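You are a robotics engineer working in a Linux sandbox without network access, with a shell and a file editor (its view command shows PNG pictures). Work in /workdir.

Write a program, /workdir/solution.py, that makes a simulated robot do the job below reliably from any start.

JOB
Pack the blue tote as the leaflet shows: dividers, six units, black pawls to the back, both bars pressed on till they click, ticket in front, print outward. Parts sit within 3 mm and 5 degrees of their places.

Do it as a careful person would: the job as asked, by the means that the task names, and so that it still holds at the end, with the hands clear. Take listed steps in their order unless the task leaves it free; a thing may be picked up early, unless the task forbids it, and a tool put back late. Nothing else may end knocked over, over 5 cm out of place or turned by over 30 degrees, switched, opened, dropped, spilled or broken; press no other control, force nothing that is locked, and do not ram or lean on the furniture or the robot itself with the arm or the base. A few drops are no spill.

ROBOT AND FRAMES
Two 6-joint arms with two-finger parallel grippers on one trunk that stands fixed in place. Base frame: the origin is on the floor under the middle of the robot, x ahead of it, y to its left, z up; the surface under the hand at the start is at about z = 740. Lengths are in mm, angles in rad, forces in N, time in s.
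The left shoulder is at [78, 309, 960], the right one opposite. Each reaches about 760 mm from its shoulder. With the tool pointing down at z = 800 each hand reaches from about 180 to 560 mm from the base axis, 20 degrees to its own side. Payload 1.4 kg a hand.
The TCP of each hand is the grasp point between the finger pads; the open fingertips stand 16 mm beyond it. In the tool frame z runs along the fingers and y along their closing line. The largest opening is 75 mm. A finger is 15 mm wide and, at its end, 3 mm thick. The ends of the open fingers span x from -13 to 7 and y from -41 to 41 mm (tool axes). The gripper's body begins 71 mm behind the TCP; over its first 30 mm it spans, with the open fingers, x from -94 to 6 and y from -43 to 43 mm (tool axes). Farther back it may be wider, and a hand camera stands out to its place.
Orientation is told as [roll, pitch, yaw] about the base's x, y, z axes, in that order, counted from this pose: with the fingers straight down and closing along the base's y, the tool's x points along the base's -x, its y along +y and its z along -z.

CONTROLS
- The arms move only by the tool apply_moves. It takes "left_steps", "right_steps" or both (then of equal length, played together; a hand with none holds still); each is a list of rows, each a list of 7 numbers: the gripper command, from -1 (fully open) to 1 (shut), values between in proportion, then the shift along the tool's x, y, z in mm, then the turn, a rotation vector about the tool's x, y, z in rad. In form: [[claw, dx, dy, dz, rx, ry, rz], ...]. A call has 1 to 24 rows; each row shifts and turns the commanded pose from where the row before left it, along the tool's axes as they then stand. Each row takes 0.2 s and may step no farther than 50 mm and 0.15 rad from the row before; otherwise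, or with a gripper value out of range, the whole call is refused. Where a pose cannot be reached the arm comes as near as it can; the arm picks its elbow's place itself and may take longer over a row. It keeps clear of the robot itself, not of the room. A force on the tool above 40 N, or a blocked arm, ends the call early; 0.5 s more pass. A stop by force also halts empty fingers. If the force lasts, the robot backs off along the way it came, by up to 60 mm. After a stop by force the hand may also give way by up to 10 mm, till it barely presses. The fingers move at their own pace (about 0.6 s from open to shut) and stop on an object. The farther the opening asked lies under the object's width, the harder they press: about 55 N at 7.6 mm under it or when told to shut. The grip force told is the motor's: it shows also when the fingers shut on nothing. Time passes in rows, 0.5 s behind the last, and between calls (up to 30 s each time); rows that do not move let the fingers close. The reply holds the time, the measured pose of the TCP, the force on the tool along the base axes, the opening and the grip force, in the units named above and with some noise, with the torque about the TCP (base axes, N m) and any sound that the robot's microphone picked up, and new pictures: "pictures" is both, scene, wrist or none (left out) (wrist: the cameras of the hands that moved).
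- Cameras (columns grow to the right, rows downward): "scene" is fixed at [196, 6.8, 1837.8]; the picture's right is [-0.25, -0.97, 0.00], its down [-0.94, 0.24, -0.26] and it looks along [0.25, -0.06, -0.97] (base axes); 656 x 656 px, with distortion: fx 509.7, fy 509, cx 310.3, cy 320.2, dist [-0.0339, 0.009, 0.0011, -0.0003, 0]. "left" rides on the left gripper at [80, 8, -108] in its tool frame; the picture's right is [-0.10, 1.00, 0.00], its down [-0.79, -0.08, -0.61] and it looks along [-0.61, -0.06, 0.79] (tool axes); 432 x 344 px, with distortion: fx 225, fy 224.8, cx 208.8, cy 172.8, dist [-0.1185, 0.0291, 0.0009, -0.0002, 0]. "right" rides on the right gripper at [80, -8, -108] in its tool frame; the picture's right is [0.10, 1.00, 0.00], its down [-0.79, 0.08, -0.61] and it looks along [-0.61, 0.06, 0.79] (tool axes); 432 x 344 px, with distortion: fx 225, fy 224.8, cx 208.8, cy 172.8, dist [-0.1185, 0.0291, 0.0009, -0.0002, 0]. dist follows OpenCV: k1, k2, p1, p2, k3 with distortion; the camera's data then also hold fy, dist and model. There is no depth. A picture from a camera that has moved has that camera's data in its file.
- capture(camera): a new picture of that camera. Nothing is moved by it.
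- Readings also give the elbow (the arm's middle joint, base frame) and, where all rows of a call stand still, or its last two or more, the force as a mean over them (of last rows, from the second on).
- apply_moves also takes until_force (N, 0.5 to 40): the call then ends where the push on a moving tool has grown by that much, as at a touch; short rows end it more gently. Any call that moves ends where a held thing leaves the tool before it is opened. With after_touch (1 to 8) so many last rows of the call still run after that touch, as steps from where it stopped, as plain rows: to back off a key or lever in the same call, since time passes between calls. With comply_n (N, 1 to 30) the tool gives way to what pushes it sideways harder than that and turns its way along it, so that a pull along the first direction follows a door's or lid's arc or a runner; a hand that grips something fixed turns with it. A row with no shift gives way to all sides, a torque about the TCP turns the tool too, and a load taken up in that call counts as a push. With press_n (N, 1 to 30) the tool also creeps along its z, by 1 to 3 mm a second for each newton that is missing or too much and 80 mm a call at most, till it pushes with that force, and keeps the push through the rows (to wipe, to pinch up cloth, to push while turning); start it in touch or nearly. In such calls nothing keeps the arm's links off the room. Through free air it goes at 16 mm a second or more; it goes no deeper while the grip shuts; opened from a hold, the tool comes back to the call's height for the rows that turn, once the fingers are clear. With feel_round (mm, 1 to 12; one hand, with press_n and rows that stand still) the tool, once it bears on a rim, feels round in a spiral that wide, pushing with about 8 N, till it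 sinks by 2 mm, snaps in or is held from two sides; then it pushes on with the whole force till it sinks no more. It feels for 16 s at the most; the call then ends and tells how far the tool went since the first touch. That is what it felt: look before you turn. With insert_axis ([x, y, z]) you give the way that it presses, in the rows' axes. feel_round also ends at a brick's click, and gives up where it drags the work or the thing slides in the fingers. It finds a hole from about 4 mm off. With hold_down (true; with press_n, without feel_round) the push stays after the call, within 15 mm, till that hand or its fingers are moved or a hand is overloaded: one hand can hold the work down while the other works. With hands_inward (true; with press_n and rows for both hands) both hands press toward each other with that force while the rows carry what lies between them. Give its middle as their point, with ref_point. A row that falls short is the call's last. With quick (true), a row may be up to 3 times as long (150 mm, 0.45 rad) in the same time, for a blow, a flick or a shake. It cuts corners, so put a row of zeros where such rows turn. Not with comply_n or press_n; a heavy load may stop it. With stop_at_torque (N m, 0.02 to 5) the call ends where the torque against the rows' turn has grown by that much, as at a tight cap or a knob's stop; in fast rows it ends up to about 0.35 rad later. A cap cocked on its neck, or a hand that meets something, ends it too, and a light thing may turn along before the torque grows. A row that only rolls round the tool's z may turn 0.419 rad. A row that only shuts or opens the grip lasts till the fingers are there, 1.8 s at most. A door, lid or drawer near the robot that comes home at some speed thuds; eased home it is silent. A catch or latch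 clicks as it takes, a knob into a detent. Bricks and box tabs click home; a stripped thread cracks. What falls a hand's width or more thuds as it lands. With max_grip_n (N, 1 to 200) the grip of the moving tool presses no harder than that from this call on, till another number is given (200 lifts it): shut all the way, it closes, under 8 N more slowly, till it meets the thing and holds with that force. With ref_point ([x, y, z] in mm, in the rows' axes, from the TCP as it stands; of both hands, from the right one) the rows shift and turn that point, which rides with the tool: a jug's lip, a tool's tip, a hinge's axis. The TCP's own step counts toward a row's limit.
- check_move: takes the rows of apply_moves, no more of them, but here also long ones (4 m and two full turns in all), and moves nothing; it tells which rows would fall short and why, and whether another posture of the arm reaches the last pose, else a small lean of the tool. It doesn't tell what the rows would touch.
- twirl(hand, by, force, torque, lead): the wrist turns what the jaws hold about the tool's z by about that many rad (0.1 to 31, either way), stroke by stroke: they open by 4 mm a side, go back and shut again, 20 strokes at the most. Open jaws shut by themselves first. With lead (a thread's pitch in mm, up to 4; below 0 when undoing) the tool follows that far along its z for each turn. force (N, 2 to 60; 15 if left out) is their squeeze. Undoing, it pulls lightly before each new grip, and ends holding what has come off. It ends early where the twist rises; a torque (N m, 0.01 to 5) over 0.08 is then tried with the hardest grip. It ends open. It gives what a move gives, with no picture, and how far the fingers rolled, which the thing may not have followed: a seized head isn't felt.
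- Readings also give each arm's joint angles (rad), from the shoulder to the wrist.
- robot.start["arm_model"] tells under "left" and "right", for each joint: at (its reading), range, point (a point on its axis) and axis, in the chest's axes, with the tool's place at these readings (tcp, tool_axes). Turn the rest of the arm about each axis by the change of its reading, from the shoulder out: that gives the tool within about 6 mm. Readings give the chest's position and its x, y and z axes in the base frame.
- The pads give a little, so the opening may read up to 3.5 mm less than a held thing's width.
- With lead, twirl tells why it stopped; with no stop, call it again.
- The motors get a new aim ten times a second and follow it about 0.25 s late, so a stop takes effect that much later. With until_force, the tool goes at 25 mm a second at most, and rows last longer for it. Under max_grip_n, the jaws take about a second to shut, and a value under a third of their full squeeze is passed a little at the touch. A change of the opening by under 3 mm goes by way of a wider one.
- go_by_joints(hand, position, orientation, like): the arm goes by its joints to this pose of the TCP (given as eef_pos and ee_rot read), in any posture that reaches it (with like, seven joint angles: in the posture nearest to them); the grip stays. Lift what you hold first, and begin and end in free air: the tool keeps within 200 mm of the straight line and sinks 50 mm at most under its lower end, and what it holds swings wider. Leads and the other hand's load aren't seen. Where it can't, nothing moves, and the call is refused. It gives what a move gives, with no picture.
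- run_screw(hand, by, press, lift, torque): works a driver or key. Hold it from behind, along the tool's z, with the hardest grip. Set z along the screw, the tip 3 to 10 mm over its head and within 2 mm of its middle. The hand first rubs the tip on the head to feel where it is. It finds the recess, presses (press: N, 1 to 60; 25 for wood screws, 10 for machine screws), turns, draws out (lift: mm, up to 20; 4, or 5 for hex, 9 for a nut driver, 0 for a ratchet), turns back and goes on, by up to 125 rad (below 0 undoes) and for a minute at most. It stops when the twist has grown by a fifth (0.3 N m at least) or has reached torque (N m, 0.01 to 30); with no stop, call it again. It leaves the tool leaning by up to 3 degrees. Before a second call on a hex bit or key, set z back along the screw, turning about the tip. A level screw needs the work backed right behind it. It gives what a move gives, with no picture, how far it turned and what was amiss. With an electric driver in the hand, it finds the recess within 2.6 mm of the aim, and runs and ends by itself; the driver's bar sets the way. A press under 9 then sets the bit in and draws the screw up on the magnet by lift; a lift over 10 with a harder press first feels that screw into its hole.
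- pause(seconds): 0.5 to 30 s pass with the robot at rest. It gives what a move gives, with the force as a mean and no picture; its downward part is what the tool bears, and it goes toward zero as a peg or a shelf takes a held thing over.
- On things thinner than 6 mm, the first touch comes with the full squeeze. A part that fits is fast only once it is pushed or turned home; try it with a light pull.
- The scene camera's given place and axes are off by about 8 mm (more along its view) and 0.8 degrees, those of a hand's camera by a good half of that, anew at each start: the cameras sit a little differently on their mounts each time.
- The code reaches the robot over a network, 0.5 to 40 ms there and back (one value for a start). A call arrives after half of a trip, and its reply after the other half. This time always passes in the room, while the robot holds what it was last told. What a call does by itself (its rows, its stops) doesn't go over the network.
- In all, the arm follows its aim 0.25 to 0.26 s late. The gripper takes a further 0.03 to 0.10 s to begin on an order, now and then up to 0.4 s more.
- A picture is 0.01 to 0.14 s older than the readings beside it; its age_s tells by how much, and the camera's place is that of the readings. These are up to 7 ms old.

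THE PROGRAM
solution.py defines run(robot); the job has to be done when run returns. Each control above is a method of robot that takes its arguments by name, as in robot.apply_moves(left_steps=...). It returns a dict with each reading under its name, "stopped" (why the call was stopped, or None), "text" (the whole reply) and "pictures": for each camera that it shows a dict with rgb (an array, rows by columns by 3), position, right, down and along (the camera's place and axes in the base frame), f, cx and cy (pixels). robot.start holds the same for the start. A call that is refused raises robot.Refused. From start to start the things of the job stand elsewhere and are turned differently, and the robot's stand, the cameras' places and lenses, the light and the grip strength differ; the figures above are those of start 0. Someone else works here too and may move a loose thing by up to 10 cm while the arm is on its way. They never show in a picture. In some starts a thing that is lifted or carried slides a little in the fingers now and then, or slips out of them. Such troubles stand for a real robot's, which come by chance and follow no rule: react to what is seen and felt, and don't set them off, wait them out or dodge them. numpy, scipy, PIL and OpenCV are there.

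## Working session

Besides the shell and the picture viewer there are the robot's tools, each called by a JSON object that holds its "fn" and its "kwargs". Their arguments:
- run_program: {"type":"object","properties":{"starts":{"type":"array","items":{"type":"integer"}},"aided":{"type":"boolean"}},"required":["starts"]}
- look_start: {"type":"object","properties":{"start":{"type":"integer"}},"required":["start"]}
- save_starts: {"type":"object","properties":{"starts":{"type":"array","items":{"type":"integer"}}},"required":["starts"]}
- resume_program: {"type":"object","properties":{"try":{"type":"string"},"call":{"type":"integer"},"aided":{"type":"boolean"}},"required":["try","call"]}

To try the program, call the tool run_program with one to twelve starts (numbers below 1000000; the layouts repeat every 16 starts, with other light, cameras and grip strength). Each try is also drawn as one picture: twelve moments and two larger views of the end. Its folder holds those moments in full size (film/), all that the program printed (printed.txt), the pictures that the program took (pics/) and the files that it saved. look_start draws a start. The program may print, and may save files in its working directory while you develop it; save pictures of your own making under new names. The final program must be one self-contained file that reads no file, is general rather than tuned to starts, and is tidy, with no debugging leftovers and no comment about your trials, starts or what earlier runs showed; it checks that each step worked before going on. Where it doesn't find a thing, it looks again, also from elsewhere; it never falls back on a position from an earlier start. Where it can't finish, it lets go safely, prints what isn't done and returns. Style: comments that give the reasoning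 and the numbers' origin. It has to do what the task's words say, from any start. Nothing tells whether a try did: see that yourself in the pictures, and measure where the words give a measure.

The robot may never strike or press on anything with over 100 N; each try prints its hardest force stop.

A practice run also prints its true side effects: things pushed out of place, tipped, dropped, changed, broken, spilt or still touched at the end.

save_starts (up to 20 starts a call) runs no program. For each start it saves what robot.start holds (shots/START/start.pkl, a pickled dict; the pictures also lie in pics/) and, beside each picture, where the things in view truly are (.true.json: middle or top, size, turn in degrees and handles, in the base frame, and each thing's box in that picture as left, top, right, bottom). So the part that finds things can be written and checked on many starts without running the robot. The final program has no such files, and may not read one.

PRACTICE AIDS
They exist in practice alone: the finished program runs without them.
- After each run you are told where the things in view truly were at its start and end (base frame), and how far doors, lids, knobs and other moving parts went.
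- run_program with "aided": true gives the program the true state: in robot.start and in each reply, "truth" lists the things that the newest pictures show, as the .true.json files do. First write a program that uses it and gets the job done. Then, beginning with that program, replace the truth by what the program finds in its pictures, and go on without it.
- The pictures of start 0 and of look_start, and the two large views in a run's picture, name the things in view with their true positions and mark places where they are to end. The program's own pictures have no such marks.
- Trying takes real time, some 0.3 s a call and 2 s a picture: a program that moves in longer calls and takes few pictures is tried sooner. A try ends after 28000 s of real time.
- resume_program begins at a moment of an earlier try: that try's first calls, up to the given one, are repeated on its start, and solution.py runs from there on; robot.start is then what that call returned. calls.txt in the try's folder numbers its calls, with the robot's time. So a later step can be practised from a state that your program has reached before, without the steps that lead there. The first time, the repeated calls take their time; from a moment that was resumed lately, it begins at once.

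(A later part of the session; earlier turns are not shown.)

```bash
cd /workdir; ls; ls dev bak; wc -l src/*; cat dev/mk.sh; cat dev/full.py
```

```text
bak
dev
pics
runs
shots
solution.py
src
start0
v
bak:
clean_028.py
src_a
src_b
src_c
src_d
src_e
src_f
src_g
src_h

dev:
C0.pkl
S0.pkl
S1.pkl
S7.pkl
an.pkl
an0.py
an1.py
an2.py
an3.py
an4.py
an5.py
an6.py
arr.py
bench.py
cal0.py
cal1.py
cal2.py
cal7.py
cmd.py
cmd2.py
crop.py
data.py
e1.py
e2.py
e3.py
e4.py
e5.py
e6.py
e7.py
e8.py
e9.py
ed.py
esterr.py
exp_head.py
fing0.py
fit.py
fr.pkl
fr0.py
fr1.py
fr2.py
fr3.py
fr4.py
fr5.py
fr6.py
fr7.py
free.pkl
free.py
full.py
g0.py
g1.py
g2.py
g3.py
g4.py
g5.py
g6.py
g7.py
h0.py
h1.py
h2.py
judge.py
k0.py
kin.py
kin_body.py
leaf.pkl
leaf.py
leafA.pkl
lib.py
log_head.py
mk.sh
mont.py
ortho.py
ov.py
ovs.py
pic.py
plan0.py
plan1.py
plan2.py
r1.py
rack0.py
rack1.py
rp.py
scene0.py
sfm.py
snap.py
snap_a.pkl
strokes.py
sub.py
t.py
t1.py
t2.py
t3.py
t4.py
t5.py
tk.py
tote0.py
tote1.py
tote2.py
tq.py
tr.py
unit0.py
unit1.py
vis0.py
x1.py
x2.py
x3.py
x4.py
x5.py
   209 src/a_geom.py
   298 src/b_shapes.py
   329 src/c_vision.py
   347 src/d_arm.py
   157 src/e_bench.py
   105 src/e_parts.py
   204 src/f_find.py
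   297 src/g_hands.py
   297 src/h_job.py
  2243 total
#!/bin/bash
cd /workdir; cat src/[a-z]_*.py dev/log_head.py "$@" > solution.py; python -c "import ast;ast.parse(open('solution.py').read())"
def go(robot):
    j=Job(robot)
    try: j.pack(); P('DONE')
    except Trouble as e: P('GAVE UP',e); print('GAVE UP',e,[s[0] for s in j.steps][:1])
    j.let_go()
run=logged(go)
```

```bash
cd /workdir; cat src/h_job.py
```

```text
# ----------------------------------------------------------------------------
# The job
# ----------------------------------------------------------------------------

HALF_TURN = flat(0, 0, 0, np.pi)

# A strip's places in the tote's frame, as the leaflet shows them, and the way there: the
# height at which it is about to meet its guides, the hover over that, how far it then goes
# in short strokes, how high over its place it may be let go, the side from which the other
# hand watches, and how high it may seem to stand. The cameras see a seated strip up to 3 mm
# high; a bar with a pin beside its socket stands 10 mm high.
Seat = collections.namedtuple("Seat", "places entry hover gentle drops watch_yaw high")


def either_way(frame):
    return [frame, frame @ HALF_TURN]


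# A divider's corners are cut off over 14 mm, and wedge in the tote if pushed beside the slots.
# That holds it 30 mm high; once past there, nothing but the floor stops it. So where the hand
# has no room lower down, the divider may slide the last 15 mm by itself.
LONG_SEAT = Seat(either_way(flat(0, 0, FLOOR, np.pi / 2)), SLOT_TOP + 2, 10, 26, (0, 15), 40 * DEG, 8)
SHORT_SEATS = [Seat(either_way(flat(0, y, FLOOR)), SLOT_TOP + 2, 10, 26, (0, 15), 75 * DEG, 8)
               for y in (SLOT_Y, -SLOT_Y)]
BAR_SEATS = [Seat(either_way(flat(0, y, TOTE_RIM)), TOTE_RIM + PIN_LENGTH - 1, 7, 0, (0,), 80 * DEG, 6.5)
             for y in (SOCKET_Y, -SOCKET_Y)]
TICKET_SEAT = Seat([flat(-107.7, 0, 14, np.pi / 2)], POCKET_TOP, 0, 0, (0,), 20 * DEG, 3.8)
# The pocket leaves the ticket 1 mm of play, less than the arm can hit. So one corner is dipped
# into its open middle, laid against the tote's wall and slid into the pocket's side; these then
# guide the other corner in. Each row has the first corner's place (the aims lie 3 to 4 mm
# inside the walls), then the ticket's tilt, and its slew, which decides what touches first.
TICKET_WAY = [(-113, 23, 78, 15, 0), (-112.5, 23, 46, 15, 1), (-103.5, 23, 46, 15, 1), (-104, 40, 46, 15, 1),
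              (-104.5, 41, 45, 0, -1), (-105, 39, 38, 0, 0)]
BESIDE = 3.8  # mm: a strip that has gone down beside its guides is at least 5 mm off
# Cells that are hard to reach come first, while the others can still serve as stopovers.
CELLS = [flat(52.5 * x, 88.9 * y, FLOOR) for x, y in ((1, -1), (-1, -1), (1, 0), (1, 1), (-1, 0), (-1, 1))]
TUBE_IN_CELL = pose((3.8, 0, 0))  # a unit sits in the middle of its cell, its tube a little behind
# Where an insertion has failed, the next aims lie round the first (mm along and across).
AIM_OFFSETS = [(0, 0), (0, 0), (1.2, 0), (-1.2, 0), (0, 1.2), (0, -1.2)]
TRIES = 10


class Job(Hands):
    def __init__(self, robot):
        super().__init__(robot)
        self.packed = {}  # part: its place in the tote's frame
        self.spots = []  # places on the table where units have stood
        self.leg_ends = []  # where the unit in the hand is to be set down, try by try
        self.steps = [("search for the parts", self.take_stock)]  # those still to do
        self.steps += [("long divider", self.insert, [self.long], LONG_SEAT)]
        self.steps += [("short divider", self.insert, self.shorts, seat) for seat in SHORT_SEATS]
        self.steps += [("unit", self.put_unit, cell @ TUBE_IN_CELL) for cell in CELLS]
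        self.steps += [("check of the units", self.inspect_units)]
        for seat in BAR_SEATS:
            self.steps += [("bar", self.insert, self.bars, seat), ("click of a bar", self.latch_bar, seat.places[0])]
        self.steps += [("ticket", self.insert, [self.ticket], TICKET_SEAT)]

    def holder(self, part):
        return part.carrier if isinstance(part.carrier, Arm) else None

    def persist(self, step, *arguments):
        """Repeat a step until it says that it is done."""
        trouble = None
        for attempt in range(TRIES):
            try:
                if trouble:
                    self.recover()
                trouble = None
                if step(attempt, *arguments):
                    return
            except Trouble as error:
                trouble = error
        raise trouble or Trouble("a part does not stay in its place")

    def recover(self):
        """Get the hands free, and find whatever has been lost."""
        for arm in self.arms.values():
            if not arm.held and arm.asked_opening == 0:
                arm.set_opening(arm.opening + 12)
            if self.clearance(arm, arm.joints) < 12:
                arm.move(raised(arm.tool, 50), 10, trust=0)
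            if not arm.held and arm.asked_opening < OPEN:
                arm.set_opening(OPEN)
        self.find_lost()

    def take_stock(self, attempt):
        self.find_lost()
        self.spots = [unit.frame[:2, 3] for unit in self.units]
        return True

    def fetch(self, parts, seat):
        """Take up whichever of these parts goes best to one of the seat's places; give that place."""
        for part in parts:
            arm = self.holder(part)
            if arm:
                return arm, max(seat.places, key=lambda goal: arm.margin(self.target(arm, goal)))
        options = []
        for arm, part in itertools.product(self.arms.values(), parts):
            here = self.rate(arm, part, part.frame)
            for goal, drop in itertools.product(seat.places, seat.drops) if np.isfinite(here).any() else ():
                costs = here + self.rate(arm, part, self.tote.frame @ goal, drop)
                options.append((costs.min(), arm, part, costs.argmin(), goal))
        cost, arm, part, grip, goal = min(options, key=lambda option: option[0], default=[np.inf] * 5)
        if cost == np.inf:
            self.doubt(parts)
        self.pick(arm, part, grip)
        return arm, goal

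    def doubt(self, parts):
        """No grip serves. That may be due to a poor fit, so the parts are looked for again."""
        for part in parts:
            part.lose()
        raise Trouble(f"no grip takes the {parts[0].name} to its place")

    def enter_straight(self, attempt, arm, goal, seat, cameras):
        """Gives the height over goal at which the load is to be let go."""
        entry = seat.entry - goal[2, 3]
        aim = goal @ pose((*AIM_OFFSETS[attempt % len(AIM_OFFSETS)], 0))
        cameras = self.approach(arm, raised(aim, entry), seat.hover, cameras)
        self.set_down(arm, raised(aim, entry), seat.hover, 1, 1.7, cameras)
        grips = np.array([inv(arm.held.frame) @ arm.tool])
        drop = 0 if self.has_room(arm, arm.held, self.tote.frame @ goal, grips)[0] else seat.drops[-1]
        # The slots' mouths catch a divider that is up to 2.5 mm off.
        if not seat.gentle or self.lower(arm, aim, entry - seat.gentle, 5, 0.8, 2.8):
            self.lower(arm, aim, drop or -5, 14, 1.4)
        return drop

    def enter_by_corner(self, attempt, arm, goal, cameras):
        ways = [[pose((x, side * y, z), rot(np.multiply((-side * tilt, -1, -side * slew), DEG)) @ goal[:3, :3])
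                 @ pose((-side * TICKET_SIZE / 2, 0, 0)) for x, y, z, tilt, slew in TICKET_WAY] for side in (1, -1)]
        room = [arm.margin(np.array([self.target(arm, frame) for frame in way])).min() for way in ways]
        way = ways[(np.argmax(room) + (attempt // 2) * (min(room) > 0.02)) % 2]
        cameras = self.arrive(arm, way[0], 0, cameras)
        arm.move(self.target(arm, way[1]), 10, trust=3.5)
        self.look_at_load(arm, cameras, 1.0)
        tools = [self.target(arm, frame) for frame in way[1:]]
        arm.follow([joints for start, end in zip(tools, tools[1:]) for joints in arm.line_path(end, 3, start)], trust=0)
        if self.misfit(arm.held, goal)[:, 2].max() < POCKET_TOP - 6 - goal[2, 3]:
            self.lower(arm, goal, -5, 14, 1.4)

    def sits(self, part, goal, seat):
        misfit = self.misfit(part, goal)
        return abs(misfit[:, :2]).max() < BESIDE and -3 < misfit[:, 2].mean() and misfit[:, 2].max() < seat.high

    def insert(self, attempt, parts, seat):
        """Thread one of these parts into its guides and let go; true if it then sits there."""
        parts = [part for part in parts if part not in self.packed]
        for part, goal in itertools.product(parts, seat.places):
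            if not self.holder(part) and self.accept(part, goal, self.sits(part, goal, seat)):
                return True  # it has slipped from the fingers into its place
        arm, goal = self.fetch(parts, seat)
        part, entry, drop = arm.held, seat.entry - goal[2, 3], 0
        tools = [self.target(arm, goal, height) for height in (0, entry, max(entry + 25, 55) + part.sag)]
        cameras = self.watch(arm, tools, place(self.tote.frame @ goal, (0, 0, entry)),
                             (seat.watch_yaw + (0, -15, 10)[attempt % 3] * DEG) * arm.side)
        self.heard = ""
        if part is self.ticket:
            self.enter_by_corner(attempt, arm, goal, cameras)
        else:
            drop = self.enter_straight(attempt, arm, goal, seat, cameras)
        self.look_at_load(arm, cameras, 1.5)
        if not self.sits(part, goal, seat._replace(high=seat.high + drop)):
            self.back_out(arm, goal, entry + 25)
        self.release(arm, self.tote.frame @ goal, np.zeros(6), self.tote)
        views = [self.picture(camera) for camera in cameras]
        self.check_tote(views)
        if not self.track(part, views, ([0.8, 0.8, 2 + drop / 3, 0.02, 0.02, 0.005], 0.55)):
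            part.lose()
            self.find_lost()
        return self.accept(part, goal, self.sits(part, goal, seat))

    def accept(self, part, goal, sits):
        if sits:
            self.packed[part] = goal
            part.put(part.frame, standing(0.5, 0.003), self.tote)
        return sits

    def latch_bar(self, attempt, goal):
        """Both pins snap together, at some 15 N; pressing on one end does nothing."""
        return self.snapped() or self.press(place(goal, (0, 0, BAR_HEIGHT)), (8, 12, 16, 20, 24))

    def stopovers(self, unit):
        """Free places to turn a unit at, or to leave it for the other hand."""
        frames = [self.tote.frame @ cell @ turn @ TUBE_IN_CELL for cell in CELLS for turn in (np.eye(4), HALF_TURN)]
        frames += [flat(*spot, TABLE_Z, yaw) for spot in self.spots for yaw in np.arange(8) * 45 * DEG]
        outline = unit.shape.outline[unit.shape.outline[:, 2] < UNIT_BODY + 1][::4]
        return [frame for frame in frames if self.gap(place(frame, outline), [unit], 8) > 3.5]

    def next_leg(self, unit, goal, stopovers):
        """The first leg of the cheapest way to goal: its cost in all, arm, grip and end.
        A leg costs as much as an awkward grip."""
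        frames, arms = [goal, unit.frame, *stopovers], list(self.arms.values())
        rates = np.array([[self.rate(arm, unit, frame) for frame in frames] for arm in arms])
        legs = np.array([(rates + rates[:, [k]]).min((0, 2)) for k in range(len(frames))]) + 2.5
        remaining = np.r_[0, np.full(len(frames) - 1, np.inf)]
        for _ in range(2):
            remaining = np.minimum(remaining, (legs + remaining).min(1))
        end = (legs[1] + remaining).argmin()
        side, grip = np.unravel_index((rates[:, 1] + rates[:, end]).argmin(), rates[:, 1].shape)
        return legs[1, end] + remaining[end], arms[side], grip, frames[end]

    def anchored(self, frame):
        """What a unit at frame stands on, and its place there: a cell moves with the tote."""
        in_tote = (abs(place(inv(self.tote.frame), frame[:3, 3])[:2]) < (TOTE_X, TOTE_Y)).all()
        ground = self.tote if in_tote else self.surroundings
        return ground, inv(ground.frame) @ frame

    def plan_unit(self, loose, frame):
        """The unit that goes best to frame, with the cost, arm, grip and end of its first leg."""
        loose = [unit for unit in loose if np.linalg.norm((unit.frame - frame)[:2, 3]) < 30] or loose
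        plans = [(unit, *self.next_leg(unit, frame, [])) for unit in loose]
        if min(plan[1] for plan in plans) > 6.5:
            unit = min(loose, key=lambda unit: np.linalg.norm(unit.frame[:2, 3] - (300, frame[1, 3])))
            plans.append((unit, *self.next_leg(unit, frame, self.stopovers(unit))))
        return min(plans, key=lambda plan: plan[1])

    def put_unit(self, attempt, goal):
        """One leg on a unit's way to goal; true once it stands there."""
        loose = [unit for unit in self.units if unit not in self.packed]
        unit, nudge = next((unit for unit in loose if self.holder(unit)), None), False
        if unit:  # its last landing failed: once more, then back to where it came from
            self.leg_ends = self.leg_ends[1:] or self.leg_ends
        else:
            unit, cost, arm, grip, end = self.plan_unit(loose, self.tote.frame @ goal)
            # A rate over 1.9 means a hand that leans by 55 degrees on an all but straight arm.
            awkward = min(self.rate(hand, unit, unit.frame).min() for hand in self.arms.values()) > 1.9
            if awkward and self.anchored(unit.frame)[0] is not self.tote and self.draw_nearer(unit):
                return False
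            if cost == np.inf:
                self.doubt([unit])
            self.leg_ends = [self.anchored(frame) for frame in (end, end, unit.frame)]
            # A unit is seen better standing than in the hand, so a small correction goes by feel.
            nudge = abs(self.misfit(unit, inv(self.tote.frame) @ end)).max() < 6
            self.pick(arm, unit, grip, 5 if nudge else RISE)
        arm, (ground, spot) = self.holder(unit), self.leg_ends[0]
        end = inv(self.tote.frame) @ ground.frame @ spot
        self.set_down(arm, end, 5, 3.5, 1.2, [] if nudge else self.approach(arm, end, 5, [arm]))
        if self.misfit(unit, end)[:, 2].max() > 7:
            unit.distrust_grip()
            self.back_out(arm, end, RISE)
        self.release(arm, self.tote.frame @ end, standing(2.5, 0.03), ground)
        view = self.picture(arm)
        arm.distrust_joints()
        if not self.see([view], [unit], [self.tote]):
            unit.lose()
            self.find_lost()
        return self.accept(unit, goal, self.unit_sits(unit, goal, 0.5 if attempt < TRIES - 3 else 0.75))

    def unit_sits(self, unit, goal, share):
        """Whether it is within this share of the 3 mm and 5 degrees that the task allows; the
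        rest is left for the camera's error."""
        error = inv(self.tote.frame @ goal) @ unit.frame
        return max(np.linalg.norm(error[:2, 3]) / 3, np.linalg.norm(rotvec(error[:3, :3])) / (5 * DEG)) < share

    def inspect_units(self, attempt):
        """The hands have worked close beside them, so look at all once more before the bars go on."""
        for unit in self.units:
            unit.unsettle(standing(1.5, 0.02))
        views = self.close_views(place(self.tote.frame, (0, 0, UNIT_BODY)), self.units)
        for unit in self.units:
            goal = self.packed[unit]
            seen = self.track(unit, views, (standing(0.5, 0.01), 0.5), (standing(5, 0.1), 0.5))
            if seen and not self.unit_sits(unit, goal, 0.7):
                del self.packed[unit]
                self.persist(self.put_unit, goal)
        return True

    def pack(self):
        while self.steps:
            self.persist(*self.steps[0][1:])
            self.steps.pop(0)

    def let_go(self):
        """Stand what the hands still hold where it came from, and get clear of everything."""
        for arm in self.arms.values():
            with contextlib.suppress(Trouble):
                if arm.held:
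                    goal = inv(self.tote.frame) @ arm.held.taken_from
                    self.travel(arm, self.target(arm, goal, RISE))
                    self.lower(arm, goal, -2, 10, 1.4)
            with contextlib.suppress(Trouble):
                if arm.held:
                    self.release(arm, arm.held.frame, np.zeros(6), None)
                self.park(arm)


def run(robot):
    job = Job(robot)
    try:
        job.pack()
    except (Trouble, robot.Refused) as trouble:
        counts = collections.Counter(step[0] for step in job.steps)
        print(f"Not finished: {trouble}. Not done: {', '.join(f'{n} x {name}' for name, n in counts.items())}.")
    finally:
        job.let_go()
```

```bash
cd /workdir; cp -r src bak/src_i; cat src/g_hands.py
```

```text
# ----------------------------------------------------------------------------
# Picking parts up and setting them down
# ----------------------------------------------------------------------------

RISE = 78.0  # mm: lifts a part from the tote's floor, or from the rack, clear of everything
EASY_REACH = 660.0  # mm out from a shoulder: a tube there is gripped with the elbow well bent


def raised(frame, height):
    return shifted(frame, height * UP)


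class Relief:
    """A height map with 1 mm cells round a place: it tests many grips at once, each with
    its way down from above."""

    HALF = 300

    def __init__(self, centre, bodies):
        self.corner = centre[:2] - self.HALF
        self.heights = np.full((2 * self.HALF,) * 2, TABLE_Z, np.float32)
        solids = [place(frame, corners) for shape, frame in bodies for corners in shape.corners]
        for points in sorted(solids, key=lambda points: points[:, 2].max()):
            outline = cv2.convexHull(np.rint(points[:, :2] - self.corner).astype(np.int32))
            cv2.fillConvexPoly(self.heights, outline, points[:, 2].max())

    def clears(self, tools, points, beside, above):
        """For each tool pose, whether its points keep these distances (mm)."""
        disc = cv2.getStructuringElement(cv2.MORPH_ELLIPSE, (2 * beside + 1,) * 2)
        placed = points @ tools[:, :3, :3].transpose(0, 2, 1) + tools[:, None, :3, 3]
        x, y = np.clip(placed[..., :2] - self.corner + 0.5, 0, 2 * self.HALF - 1).astype(int).T
        return (placed[..., 2].T > cv2.dilate(self.heights, disc)[y, x] + above).all(0)


class Hands(Survey):
    def has_room(self, arm, part, frame, grips):
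        """For each grip, whether the hand fits there with the part at frame. The fingers are better
        known than the camera, so they may pass closer."""
        others = [(thing.shape, thing.frame) for thing in self.located([part])]
        relief, tools = Relief(frame[:3, 3], others + [(part.shape, frame)]), frame @ grips
        return (relief.clears(tools, arm.outline(part.opening, (1, -1)), 3, 2)
                & relief.clears(tools, arm.outline(0, (0,)), 8, 8))

    def rate(self, arm, part, frame, drop=0):
        """Each grip's cost with the part at frame, or let go so many mm over it: low where the
        joints have room, infinite out of reach or where the hand does not fit."""
        tools = frame @ part.grips
        margin = np.minimum(arm.margin(tools), arm.margin(pose(RISE * UP) @ tools))
        good = margin > 0.02
        if good.any():
            good[good] = self.has_room(arm, part, raised(frame, drop), part.grips[good])
        return np.where(good, (part.costs + 0.2 / (abs(margin) + 0.05)) / 2 + drop / 20, np.inf)

    def aloft(self, arm, tool):
        """This pose, raised by the load's sag as far as the arm reaches."""
        tools = [raised(tool, share * arm.held.sag) for share in (1, 0.75, 0.5, 0.25)]
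        return next((higher for higher in tools if arm.margin(higher) > 0.05), tool)

    def confirm(self, arm, part, shift):
        """Look whether a part that stands free is still where it was, give or take shift (mm).
        A divider is seen edge on from here, and shows only some of its edges."""
        part.unsettle(standing(shift, shift / 100))
        self.tote.unsettle(standing(0.5, 0.002))
        view = self.picture(arm)
        return self.see([view], [part], [self.tote, self.rack], 0.5) or (
            part.width < 6 and self.see([view], [part], accept=0.4))

    def pick(self, arm, part, index, rise=RISE):
        grip = part.grip = part.grips[index]
        arm.set_opening(OPEN)
        self.travel(arm, raised(part.frame @ grip, RISE))
        seen = self.confirm(arm, part, 2.5) or part.just_found
        part.just_found = False
        if seen:
            arm.set_opening(part.opening)
            arm.move(raised(part.frame @ grip, 34))
            seen = self.confirm(arm, part, 0.7) or self.shares.get(part, 1) > 0.25
        if not seen:
            part.lose()
            raise Trouble(f"the {part.name} is not where it was")
        arm.move(arm.hovering(part.frame @ grip, 5), 8)
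        arm.aim(part.frame @ grip, TIP[None], 1.2)
        arm.land(part.frame @ grip, TIP[None], 0)
        arm.set_opening(0)
        part.take(arm)
        arm.check_grip()
        arm.move(self.aloft(arm, raised(arm.tool, rise)), 12)

    def draws(self, unit):
        """Clear ways to slide a unit toward a shoulder: cost, arm, pinch, and the tool's shifts
        back from the pinch and along with the unit."""
        for arm, (pinch, cost), swerve in itertools.product(self.arms.values(), edge_pinches(), (0, 25, -25)):
            tool, home = unit.frame @ pinch, (shoulder(arm.side) - unit.frame[:3, 3]) * (1, 1, 0)
            draw = rot((0, 0, swerve * DEG)) @ unit_vectors(home) * max(np.linalg.norm(home) - EASY_REACH, 40)
            back = -40 * unit_vectors(tool[:3, 2] * (1, 1, 0))
            shifts = np.linspace(0, 1, 7)[:, None] * draw
            tools = [shifted(tool, shift) for shift in (*shifts, back, draw + back, back + RISE * UP)]
            margin = arm.margin(np.array(tools)).min()
            if margin > 0.03:
                points = [place(frame, arm.outline(PINCH_OPENING)) for frame in tools]
                points += [place(unit.frame, unit.shape.outline) + shift for shift in shifts[1:]]
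                # The table is to be passed closely, so the points are tested a little higher.
                room = self.gap(np.concatenate(points) + 12 * UP, [unit], 12)
                if room > 4:
                    yield cost + (swerve / 25) ** 2 + 0.1 / margin + 12 / room, arm, pinch, back, draw

    def draw_nearer(self, unit):
        """For a grip on the tube the camera hangs under the hand, and keeps it from lying flat.
        Rolled on its side, and with only the body's near edge to meet, the hand reaches a unit
        that stands 60 mm farther. The pinch is askew to the body, so it has to be light.
        False if there is no room for that."""
        way = min(self.draws(unit), key=lambda way: way[0], default=None)
        if way is None:
            return False
        _, arm, pinch, back, draw = way
        arm.set_opening(OPEN)
        self.travel(arm, shifted(unit.frame @ pinch, back + RISE * UP))
        if not self.confirm(arm, unit, 2.5) and not unit.just_found:
            unit.lose()
            raise Trouble("the unit is not where it was")
        arm.set_opening(PINCH_OPENING)
        arm.move(shifted(unit.frame @ pinch, back + 20 * UP), 12)
        self.confirm(arm, unit, 0.7)
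        tool = unit.frame @ pinch
        unit.lose()
        for shift in (back, back / 2):
            arm.move(shifted(tool, shift), 6)
        try:
            arm.move(tool, 5, trust=0)
            arm.set_opening(0, max_grip_n=10)
            if arm.opening > 8:
                arm.move(shifted(tool, draw + 2 * UP), 6, trust=0)
                unit.last_seen = shifted(unit.last_seen, draw)
        finally:
            arm.set_opening(PINCH_OPENING, max_grip_n=200)
            arm.move(shifted(arm.tool, back), 8, trust=0)
        arm.move(raised(arm.tool, RISE), 12)
        arm.set_opening(OPEN)
        self.find_lost()
        return True

    def watch(self, arm, tools, target, yaw):
        """Have the other hand's camera look at target from the side, clear of these tool poses."""
        watcher, postures = self.other(arm), [arm.joints_for(tool) for tool in tools]
        for lean, distance in itertools.product((30, 50), (230, 260, 300, 340, 380)):
            vantage = self.vantage(watcher, target, yaw, distance, lean * DEG)
            if vantage is not None and all(
                    self.arm_gap(watcher, watcher.joints_for(vantage), joints) > 38 for joints in postures):
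                self.travel(watcher, vantage)
                return [watcher, arm]
        return [arm]

    def track(self, thing, views, *tries):
        """Find a thing anew. Each try tells the sigmas by which it may have moved, and the share of
        its edges that must show. True if it is found, None if it is hidden from all views. A view
        along a strip can miss its tilt, so a try that suits all views goes before one that suits some."""
        before, partly = self.belief.copy(), []
        for sigmas, accept in tries:
            thing.unsettle(sigmas)
            shares = []
            for view in views:
                self.see([view], [thing], accept=accept)
                shares += self.shares.values()
            if not shares or min(shares) >= accept:
                return True if shares else None
            if max(shares) >= accept:
                partly.append(self.belief.copy())
            self.belief.restore(before)
        self.belief.restore(partly[0] if partly else before)
        return bool(partly)

    def check_tote(self, views):
        """The tote is light: a part that jams can drag it along. Away from its place it has to fit
        well, for its many parallel edges can be mistaken for each other. If it is missed again
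        just after a search has found it, that is put down to the view."""
        near, far = standing(0.7, 0.003), standing(6, 0.03)
        missed = self.track(self.tote, views, (near, 0.55), (far, 0.7), (near, 0.45)) is False
        self.tote_lost = missed and not self.tote_lost
        if self.tote_lost:
            raise Trouble("the tote is not where it was")

    def look_at_load(self, arm, cameras, creep):
        """The load may have crept by so many mm in the fingers, and turned by as many degrees; a
        slide comes to some 9. Where it does not show, but the opening tells of it, it is taken
        to sit as before."""
        part, views = arm.held, [self.picture(camera) for camera in cameras]
        self.check_tote(views)
        free = np.array([1, 0.03, 1, 0.03 * DEG, DEG, DEG if part.round else 0.03 * DEG])
        found = self.track(part, views, (creep * free, 0.6), (9 * free, 0.6), (creep * free, 0.5))
        if found is False and part.width < 6:
            raise Trouble(f"the {part.name} is not seen in the hand")
        return found

    def target(self, arm, goal, height=0.0):
        """The tool's pose that has its load this high over goal, which is in the tote's frame."""
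        return arm.tool_for(raised(self.tote.frame @ goal, height))

    def misfit(self, part, goal):
        """How far each of the part's tips is from its place, along the tote's axes."""
        return place(inv(self.tote.frame) @ part.frame, part.tips) - place(goal, part.tips)

    def arrive(self, arm, goal, height, cameras):
        """Carry the load to this height over goal, and see how it sits in the hand there.
        Gives the cameras to go on with."""
        self.travel(arm, self.aloft(arm, self.target(arm, goal, height)))
        if not self.look_at_load(arm, cameras, 3.0) and cameras == [arm]:
            tools = [raised(arm.tool, rise) for rise in (-height, -height / 2, 0)]
            cameras = self.watch(arm, tools, arm.held.frame[:3, 3], 70 * DEG * arm.side)
            self.look_at_load(arm, cameras, 3.0)
        return cameras

    def approach(self, arm, goal, hover, cameras):
        """Bring the load to just over its hover. Gives the cameras to go on with."""
        height = max(25, TOTE_RIM + 20 - place(goal, arm.held.tips)[0, 2])
        cameras = self.arrive(arm, goal, height, cameras)
        if height > hover + 20 and not self.lower(arm, goal, hover + 15, 20, 1.6):
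            self.back_out(arm, goal, height)
        return cameras

    def set_down(self, arm, goal, hover, beyond, slack, cameras):
        """Land the load within slack of goal from a hover so many mm over it. Friction spoils some
        landings by chance, most of all on a nearly straight elbow."""
        part = arm.held
        for _ in range(3):
            arm.move(arm.hovering(self.target(arm, goal), hover), 10)
            if cameras:
                self.look_at_load(arm, cameras, 1.0)
            arm.aim(self.target(arm, goal), part.keys(arm), 0.6)
            arm.land(self.target(arm, goal), part.keys(arm), beyond)
            if np.linalg.norm(self.misfit(part, goal)[:, :2], axis=1).max() < slack:
                return

    def lower(self, arm, goal, end, stroke, slack, limit=np.inf):
        """Bring the load down to end (mm over goal) in strokes, each begun within slack of the
        line; false if it is stopped, or strays by more than limit. The arm is so soft that a
        stroke against a stop leans on it with only 0.4 N per mm. Friction alone can swallow a
        short stroke, so a longer one has to confirm the stop."""
        stopped = False
        while True:
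            misfit = self.misfit(arm.held, goal)
            if abs(misfit[:, :2]).max() > limit:
                return False
            if abs(misfit[:, :2]).max() > slack:
                arm.move(self.target(arm, goal, misfit[:, 2].mean()), trust=3.5)
            height = self.misfit(arm.held, goal)[:, 2].mean() - stroke - 3 * stopped
            height = end if height < end + stroke / 5 and not stopped else height
            arm.move(self.target(arm, goal, height), max(4, stroke / 3), trust=3.5)
            short = self.misfit(arm.held, goal)[:, 2].mean() > height + 2.7 + 0.3 * stroke + 1.5 * stopped
            if short and (stopped or stroke > 10):
                return False
            if not short and height <= end:
                return True
            stopped = short

    def back_out(self, arm, goal, height):
        """Give up this try, and draw the load straight up till it is that high over goal."""
        arm.move(raised(arm.tool, height - self.misfit(arm.held, goal)[:, 2].min()), 8, trust=0)
        raise Trouble(f"the {arm.held.name} does not go in")

    def release(self, arm, frame, sigmas, carrier):
        """Let go of the load, which is then expected at frame, and rise clear of it."""
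        part, arm.held = arm.held, None
        part.put(frame, sigmas, carrier)
        arm.set_opening(part.opening)
        arm.move(raised(arm.tool, 55), 12)
        arm.set_opening(OPEN)

    def press(self, point, forces):
        """Press on a point (tote's frame) with shut fingertips, harder step by step; true if
        something snapped. The hand that can stand most upright does it, as a leaning wrist
        gives way."""
        options = []
        for arm, yaw, lean in itertools.product(self.arms.values(), (-25, 0, 25), LEANS[LEANS >= 0]):
            tool = grip_at(*place(self.tote.frame, point), yaw * DEG, lean)
            margin = arm.margin(np.array([tool, raised(tool, 40)])).min()
            if margin > 0.05:
                options.append((lean + 0.06 / margin + abs(yaw) / 500, arm, inv(self.tote.frame) @ tool))
        _, arm, tool = min(options, key=lambda option: option[0])
        arm.set_opening(0)
        self.travel(arm, raised(self.tote.frame @ tool, 40))
        self.check_tote([self.picture(arm)])
        arm.move(arm.hovering(self.tote.frame @ tool, 7), 12)
        arm.aim(self.tote.frame @ tool, TIP[None], 1.2)
        arm.land(self.tote.frame @ tool, TIP[None], 3)
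        for force in forces:
            if not self.snapped():
                arm.push(place(arm.tool, TIP), force)
        arm.relax()
        arm.move(raised(arm.tool, 40), trust=0)
        arm.set_opening(OPEN)
        self.tote.unsettle(standing(2, 0.01))
        return self.snapped()

    def snapped(self):
        return "snap" in self.heard or "click" in self.heard
```

```bash
cd /workdir; dev/mk.sh dev/full.py; wc -l solution.py; cat dev/judge.py
```

```text
2364 solution.py
# judge RUN: end state from the truth in the last logged replies (aided runs)
import sys,glob,pickle,re,numpy as np
for d in sorted(glob.glob(f'/workdir/runs/{sys.argv[1]}_start*'),key=lambda s:int(s.split('start')[-1])):
    t=open(d+'/log.txt').read().split('\n')
    ev=[re.sub(r'^\[(\d+) \d+s\]\s*',r'\1 ',l)[:60].replace('TROUBLE ','').replace('the ','') for l in t if re.search('TROUBLE|GAVE|REFUSED|INJECT|Error|SEARCH',l)]
    print(d.split('start')[-1],'DONE' if any('DONE' in l for l in t) else 'FAIL',sum('PICK' in l for l in t),'picks;','; '.join(ev))
```

{"fn": "run_program", "kwargs": {"starts": [131,122], "aided": true}}

```text
start 131: the program ran to its end; ended at 1173 s after 656 calls; force stops 0; side effects: none; picture: runs/039_start131/film.png
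truly, at the start (base frame, mm): long divider middle [540.0, -303.0, 777.0], turned 0.0 degrees; short divider middle [574.0, -240.0, 777.0], turned 2.0 degrees; short divider middle [575.0, -265.0, 777.0], turned 0.0 degrees; finished ratchet unit middle [431.0, 193.0, 767.0], turned -1.0 degrees; finished ratchet unit middle [440.0, 297.0, 767.0], turned -12.0 degrees; finished ratchet unit middle [553.0, 181.0, 767.0], turned 179.0 degrees; finished ratchet unit middle [563.0, 292.0, 767.0], turned 6.0 degrees; finished ratchet unit middle [748.0, 194.0, 767.0], turned 5.0 degrees; finished ratchet unit middle [712.0, 303.0, 767.0], turned -175.0 degrees; lot ticket middle [428.0, -248.0, 789.0], turned -90.0 degrees; yellow stacking bar middle [540.0, -341.0, 753.0], turned -90.0 degrees; yellow stacking bar middle [540.0, -381.0, 753.0], turned -90.0 degrees; folded blue t-shirt middle [419.0, 553.0, 769.0], turned -89.0 degrees; folded blue t-shirt middle [426.0, 556.0, 749.0], turned -91.0 degrees; jack board middle [404.0, -767.0, 755.0], turned -90.0 degrees; jack board middle [470.0, -767.0, 755.0], turned -90.0 degrees
truly, at the end (base frame, mm): long divider middle [552.0, -35.0, 769.0], turned 90.0 degrees; short divider middle [553.0, -79.0, 769.0], turned 0.0 degrees; short divider middle [552.0, 10.0, 769.0], turned 0.0 degrees; finished ratchet unit middle [605.0, -124.0, 771.0], turned -180.0 degrees; finished ratchet unit middle [605.0, -34.0, 771.0], turned 180.0 degrees; finished ratchet unit middle [501.0, -124.0, 771.0], turned 180.0 degrees; finished ratchet unit middle [604.0, 54.0, 771.0], turned -179.0 degrees; finished ratchet unit middle [499.0, 54.0, 771.0], turned -180.0 degrees; finished ratchet unit middle [501.0, -34.0, 771.0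], turned -179.0 degrees; lot ticket middle [444.0, -36.0, 791.0], turned -89.0 degrees; yellow stacking bar middle [552.0, 54.0, 805.0], turned -90.0 degrees; yellow stacking bar middle [552.0, -124.0, 805.0], turned -90.0 degrees; folded blue t-shirt middle [419.0, 553.0, 769.0], turned -89.0 degrees; folded blue t-shirt middle [426.0, 556.0, 749.0], turned -91.0 degrees; jack board middle [404.0, -767.0, 755.0], turned -90.0 degrees; jack board middle [470.0, -767.0, 755.0], turned -90.0 degrees

start 122: the program ran to its end; ended at 1006 s after 560 calls; force stops 0; side effects: none; picture: runs/039_start122/film.png
truly, at the start (base frame, mm): long divider middle [540.0, -203.0, 777.0], turned 0.0 degrees; short divider middle [575.0, -127.0, 777.0], turned 0.0 degrees; short divider middle [566.0, -181.0, 777.0], turned -1.0 degrees; finished ratchet unit middle [444.0, 272.0, 767.0], turned 3.0 degrees; finished ratchet unit middle [434.0, 374.0, 767.0], turned -7.0 degrees; finished ratchet unit middle [569.0, 277.0, 767.0], turned -177.0 degrees; finished ratchet unit middle [545.0, 407.0, 767.0], turned -1.0 degrees; finished ratchet unit middle [687.0, 287.0, 767.0], turned 0.0 degrees; finished ratchet unit middle [715.0, 391.0, 767.0], turned 171.0 degrees; lot ticket middle [428.0, -148.0, 789.0], turned -90.0 degrees; yellow stacking bar middle [540.0, -241.0, 753.0], turned -90.0 degrees; yellow stacking bar middle [540.0, -281.0, 753.0], turned -90.0 degrees; folded blue t-shirt middle [418.0, 653.0, 769.0], turned -89.0 degrees; folded blue t-shirt middle [425.0, 656.0, 749.0], turned -91.0 degrees; jack board middle [404.0, -667.0, 755.0], turned -90.0 degrees; jack board middle [470.0, -667.0, 755.0], turned -90.0 degrees
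truly, at the end (base frame, mm): long divider middle [554.0, 66.0, 769.0], turned 90.0 degrees; short divider middle [554.0, 111.0, 769.0], turned 0.0 degrees; short divider middle [554.0, 22.0, 769.0], turned 0.0 degrees; finished ratchet unit middle [606.0, 66.0, 771.0], turned -180.0 degrees; finished ratchet unit middle [501.0, -23.0, 771.0], turned 180.0 degrees; finished ratchet unit middle [607.0, -24.0, 771.0], turned -179.0 degrees; finished ratchet unit middle [501.0, 66.0, 771.0], turned 180.0 degrees; finished ratchet unit middle [500.0, 155.0, 771.0], turned -180.0 degrees; finished ratchet unit middle [605.0, 155.0, 771.0], turned 179.0 degrees; lot ticket middle [446.0, 67.0, 791.0], turned -90.0 degrees; yellow stacking bar middle [554.0, 155.0, 805.0], turned -90.0 degrees; yellow stacking bar middle [553.0, -23.0, 805.0], turned -90.0 degrees; folded blue t-shirt middle [418.0, 653.0, 769.0], turned -89.0 degrees; folded blue t-shirt middle [425.0, 656.0, 749.0], turned -91.0 degrees; jack board middle [404.0, -667.0, 755.0], turned -90.0 degrees; jack board middle [404.0, -727.0, 755.0], turned -90.0 degrees
```

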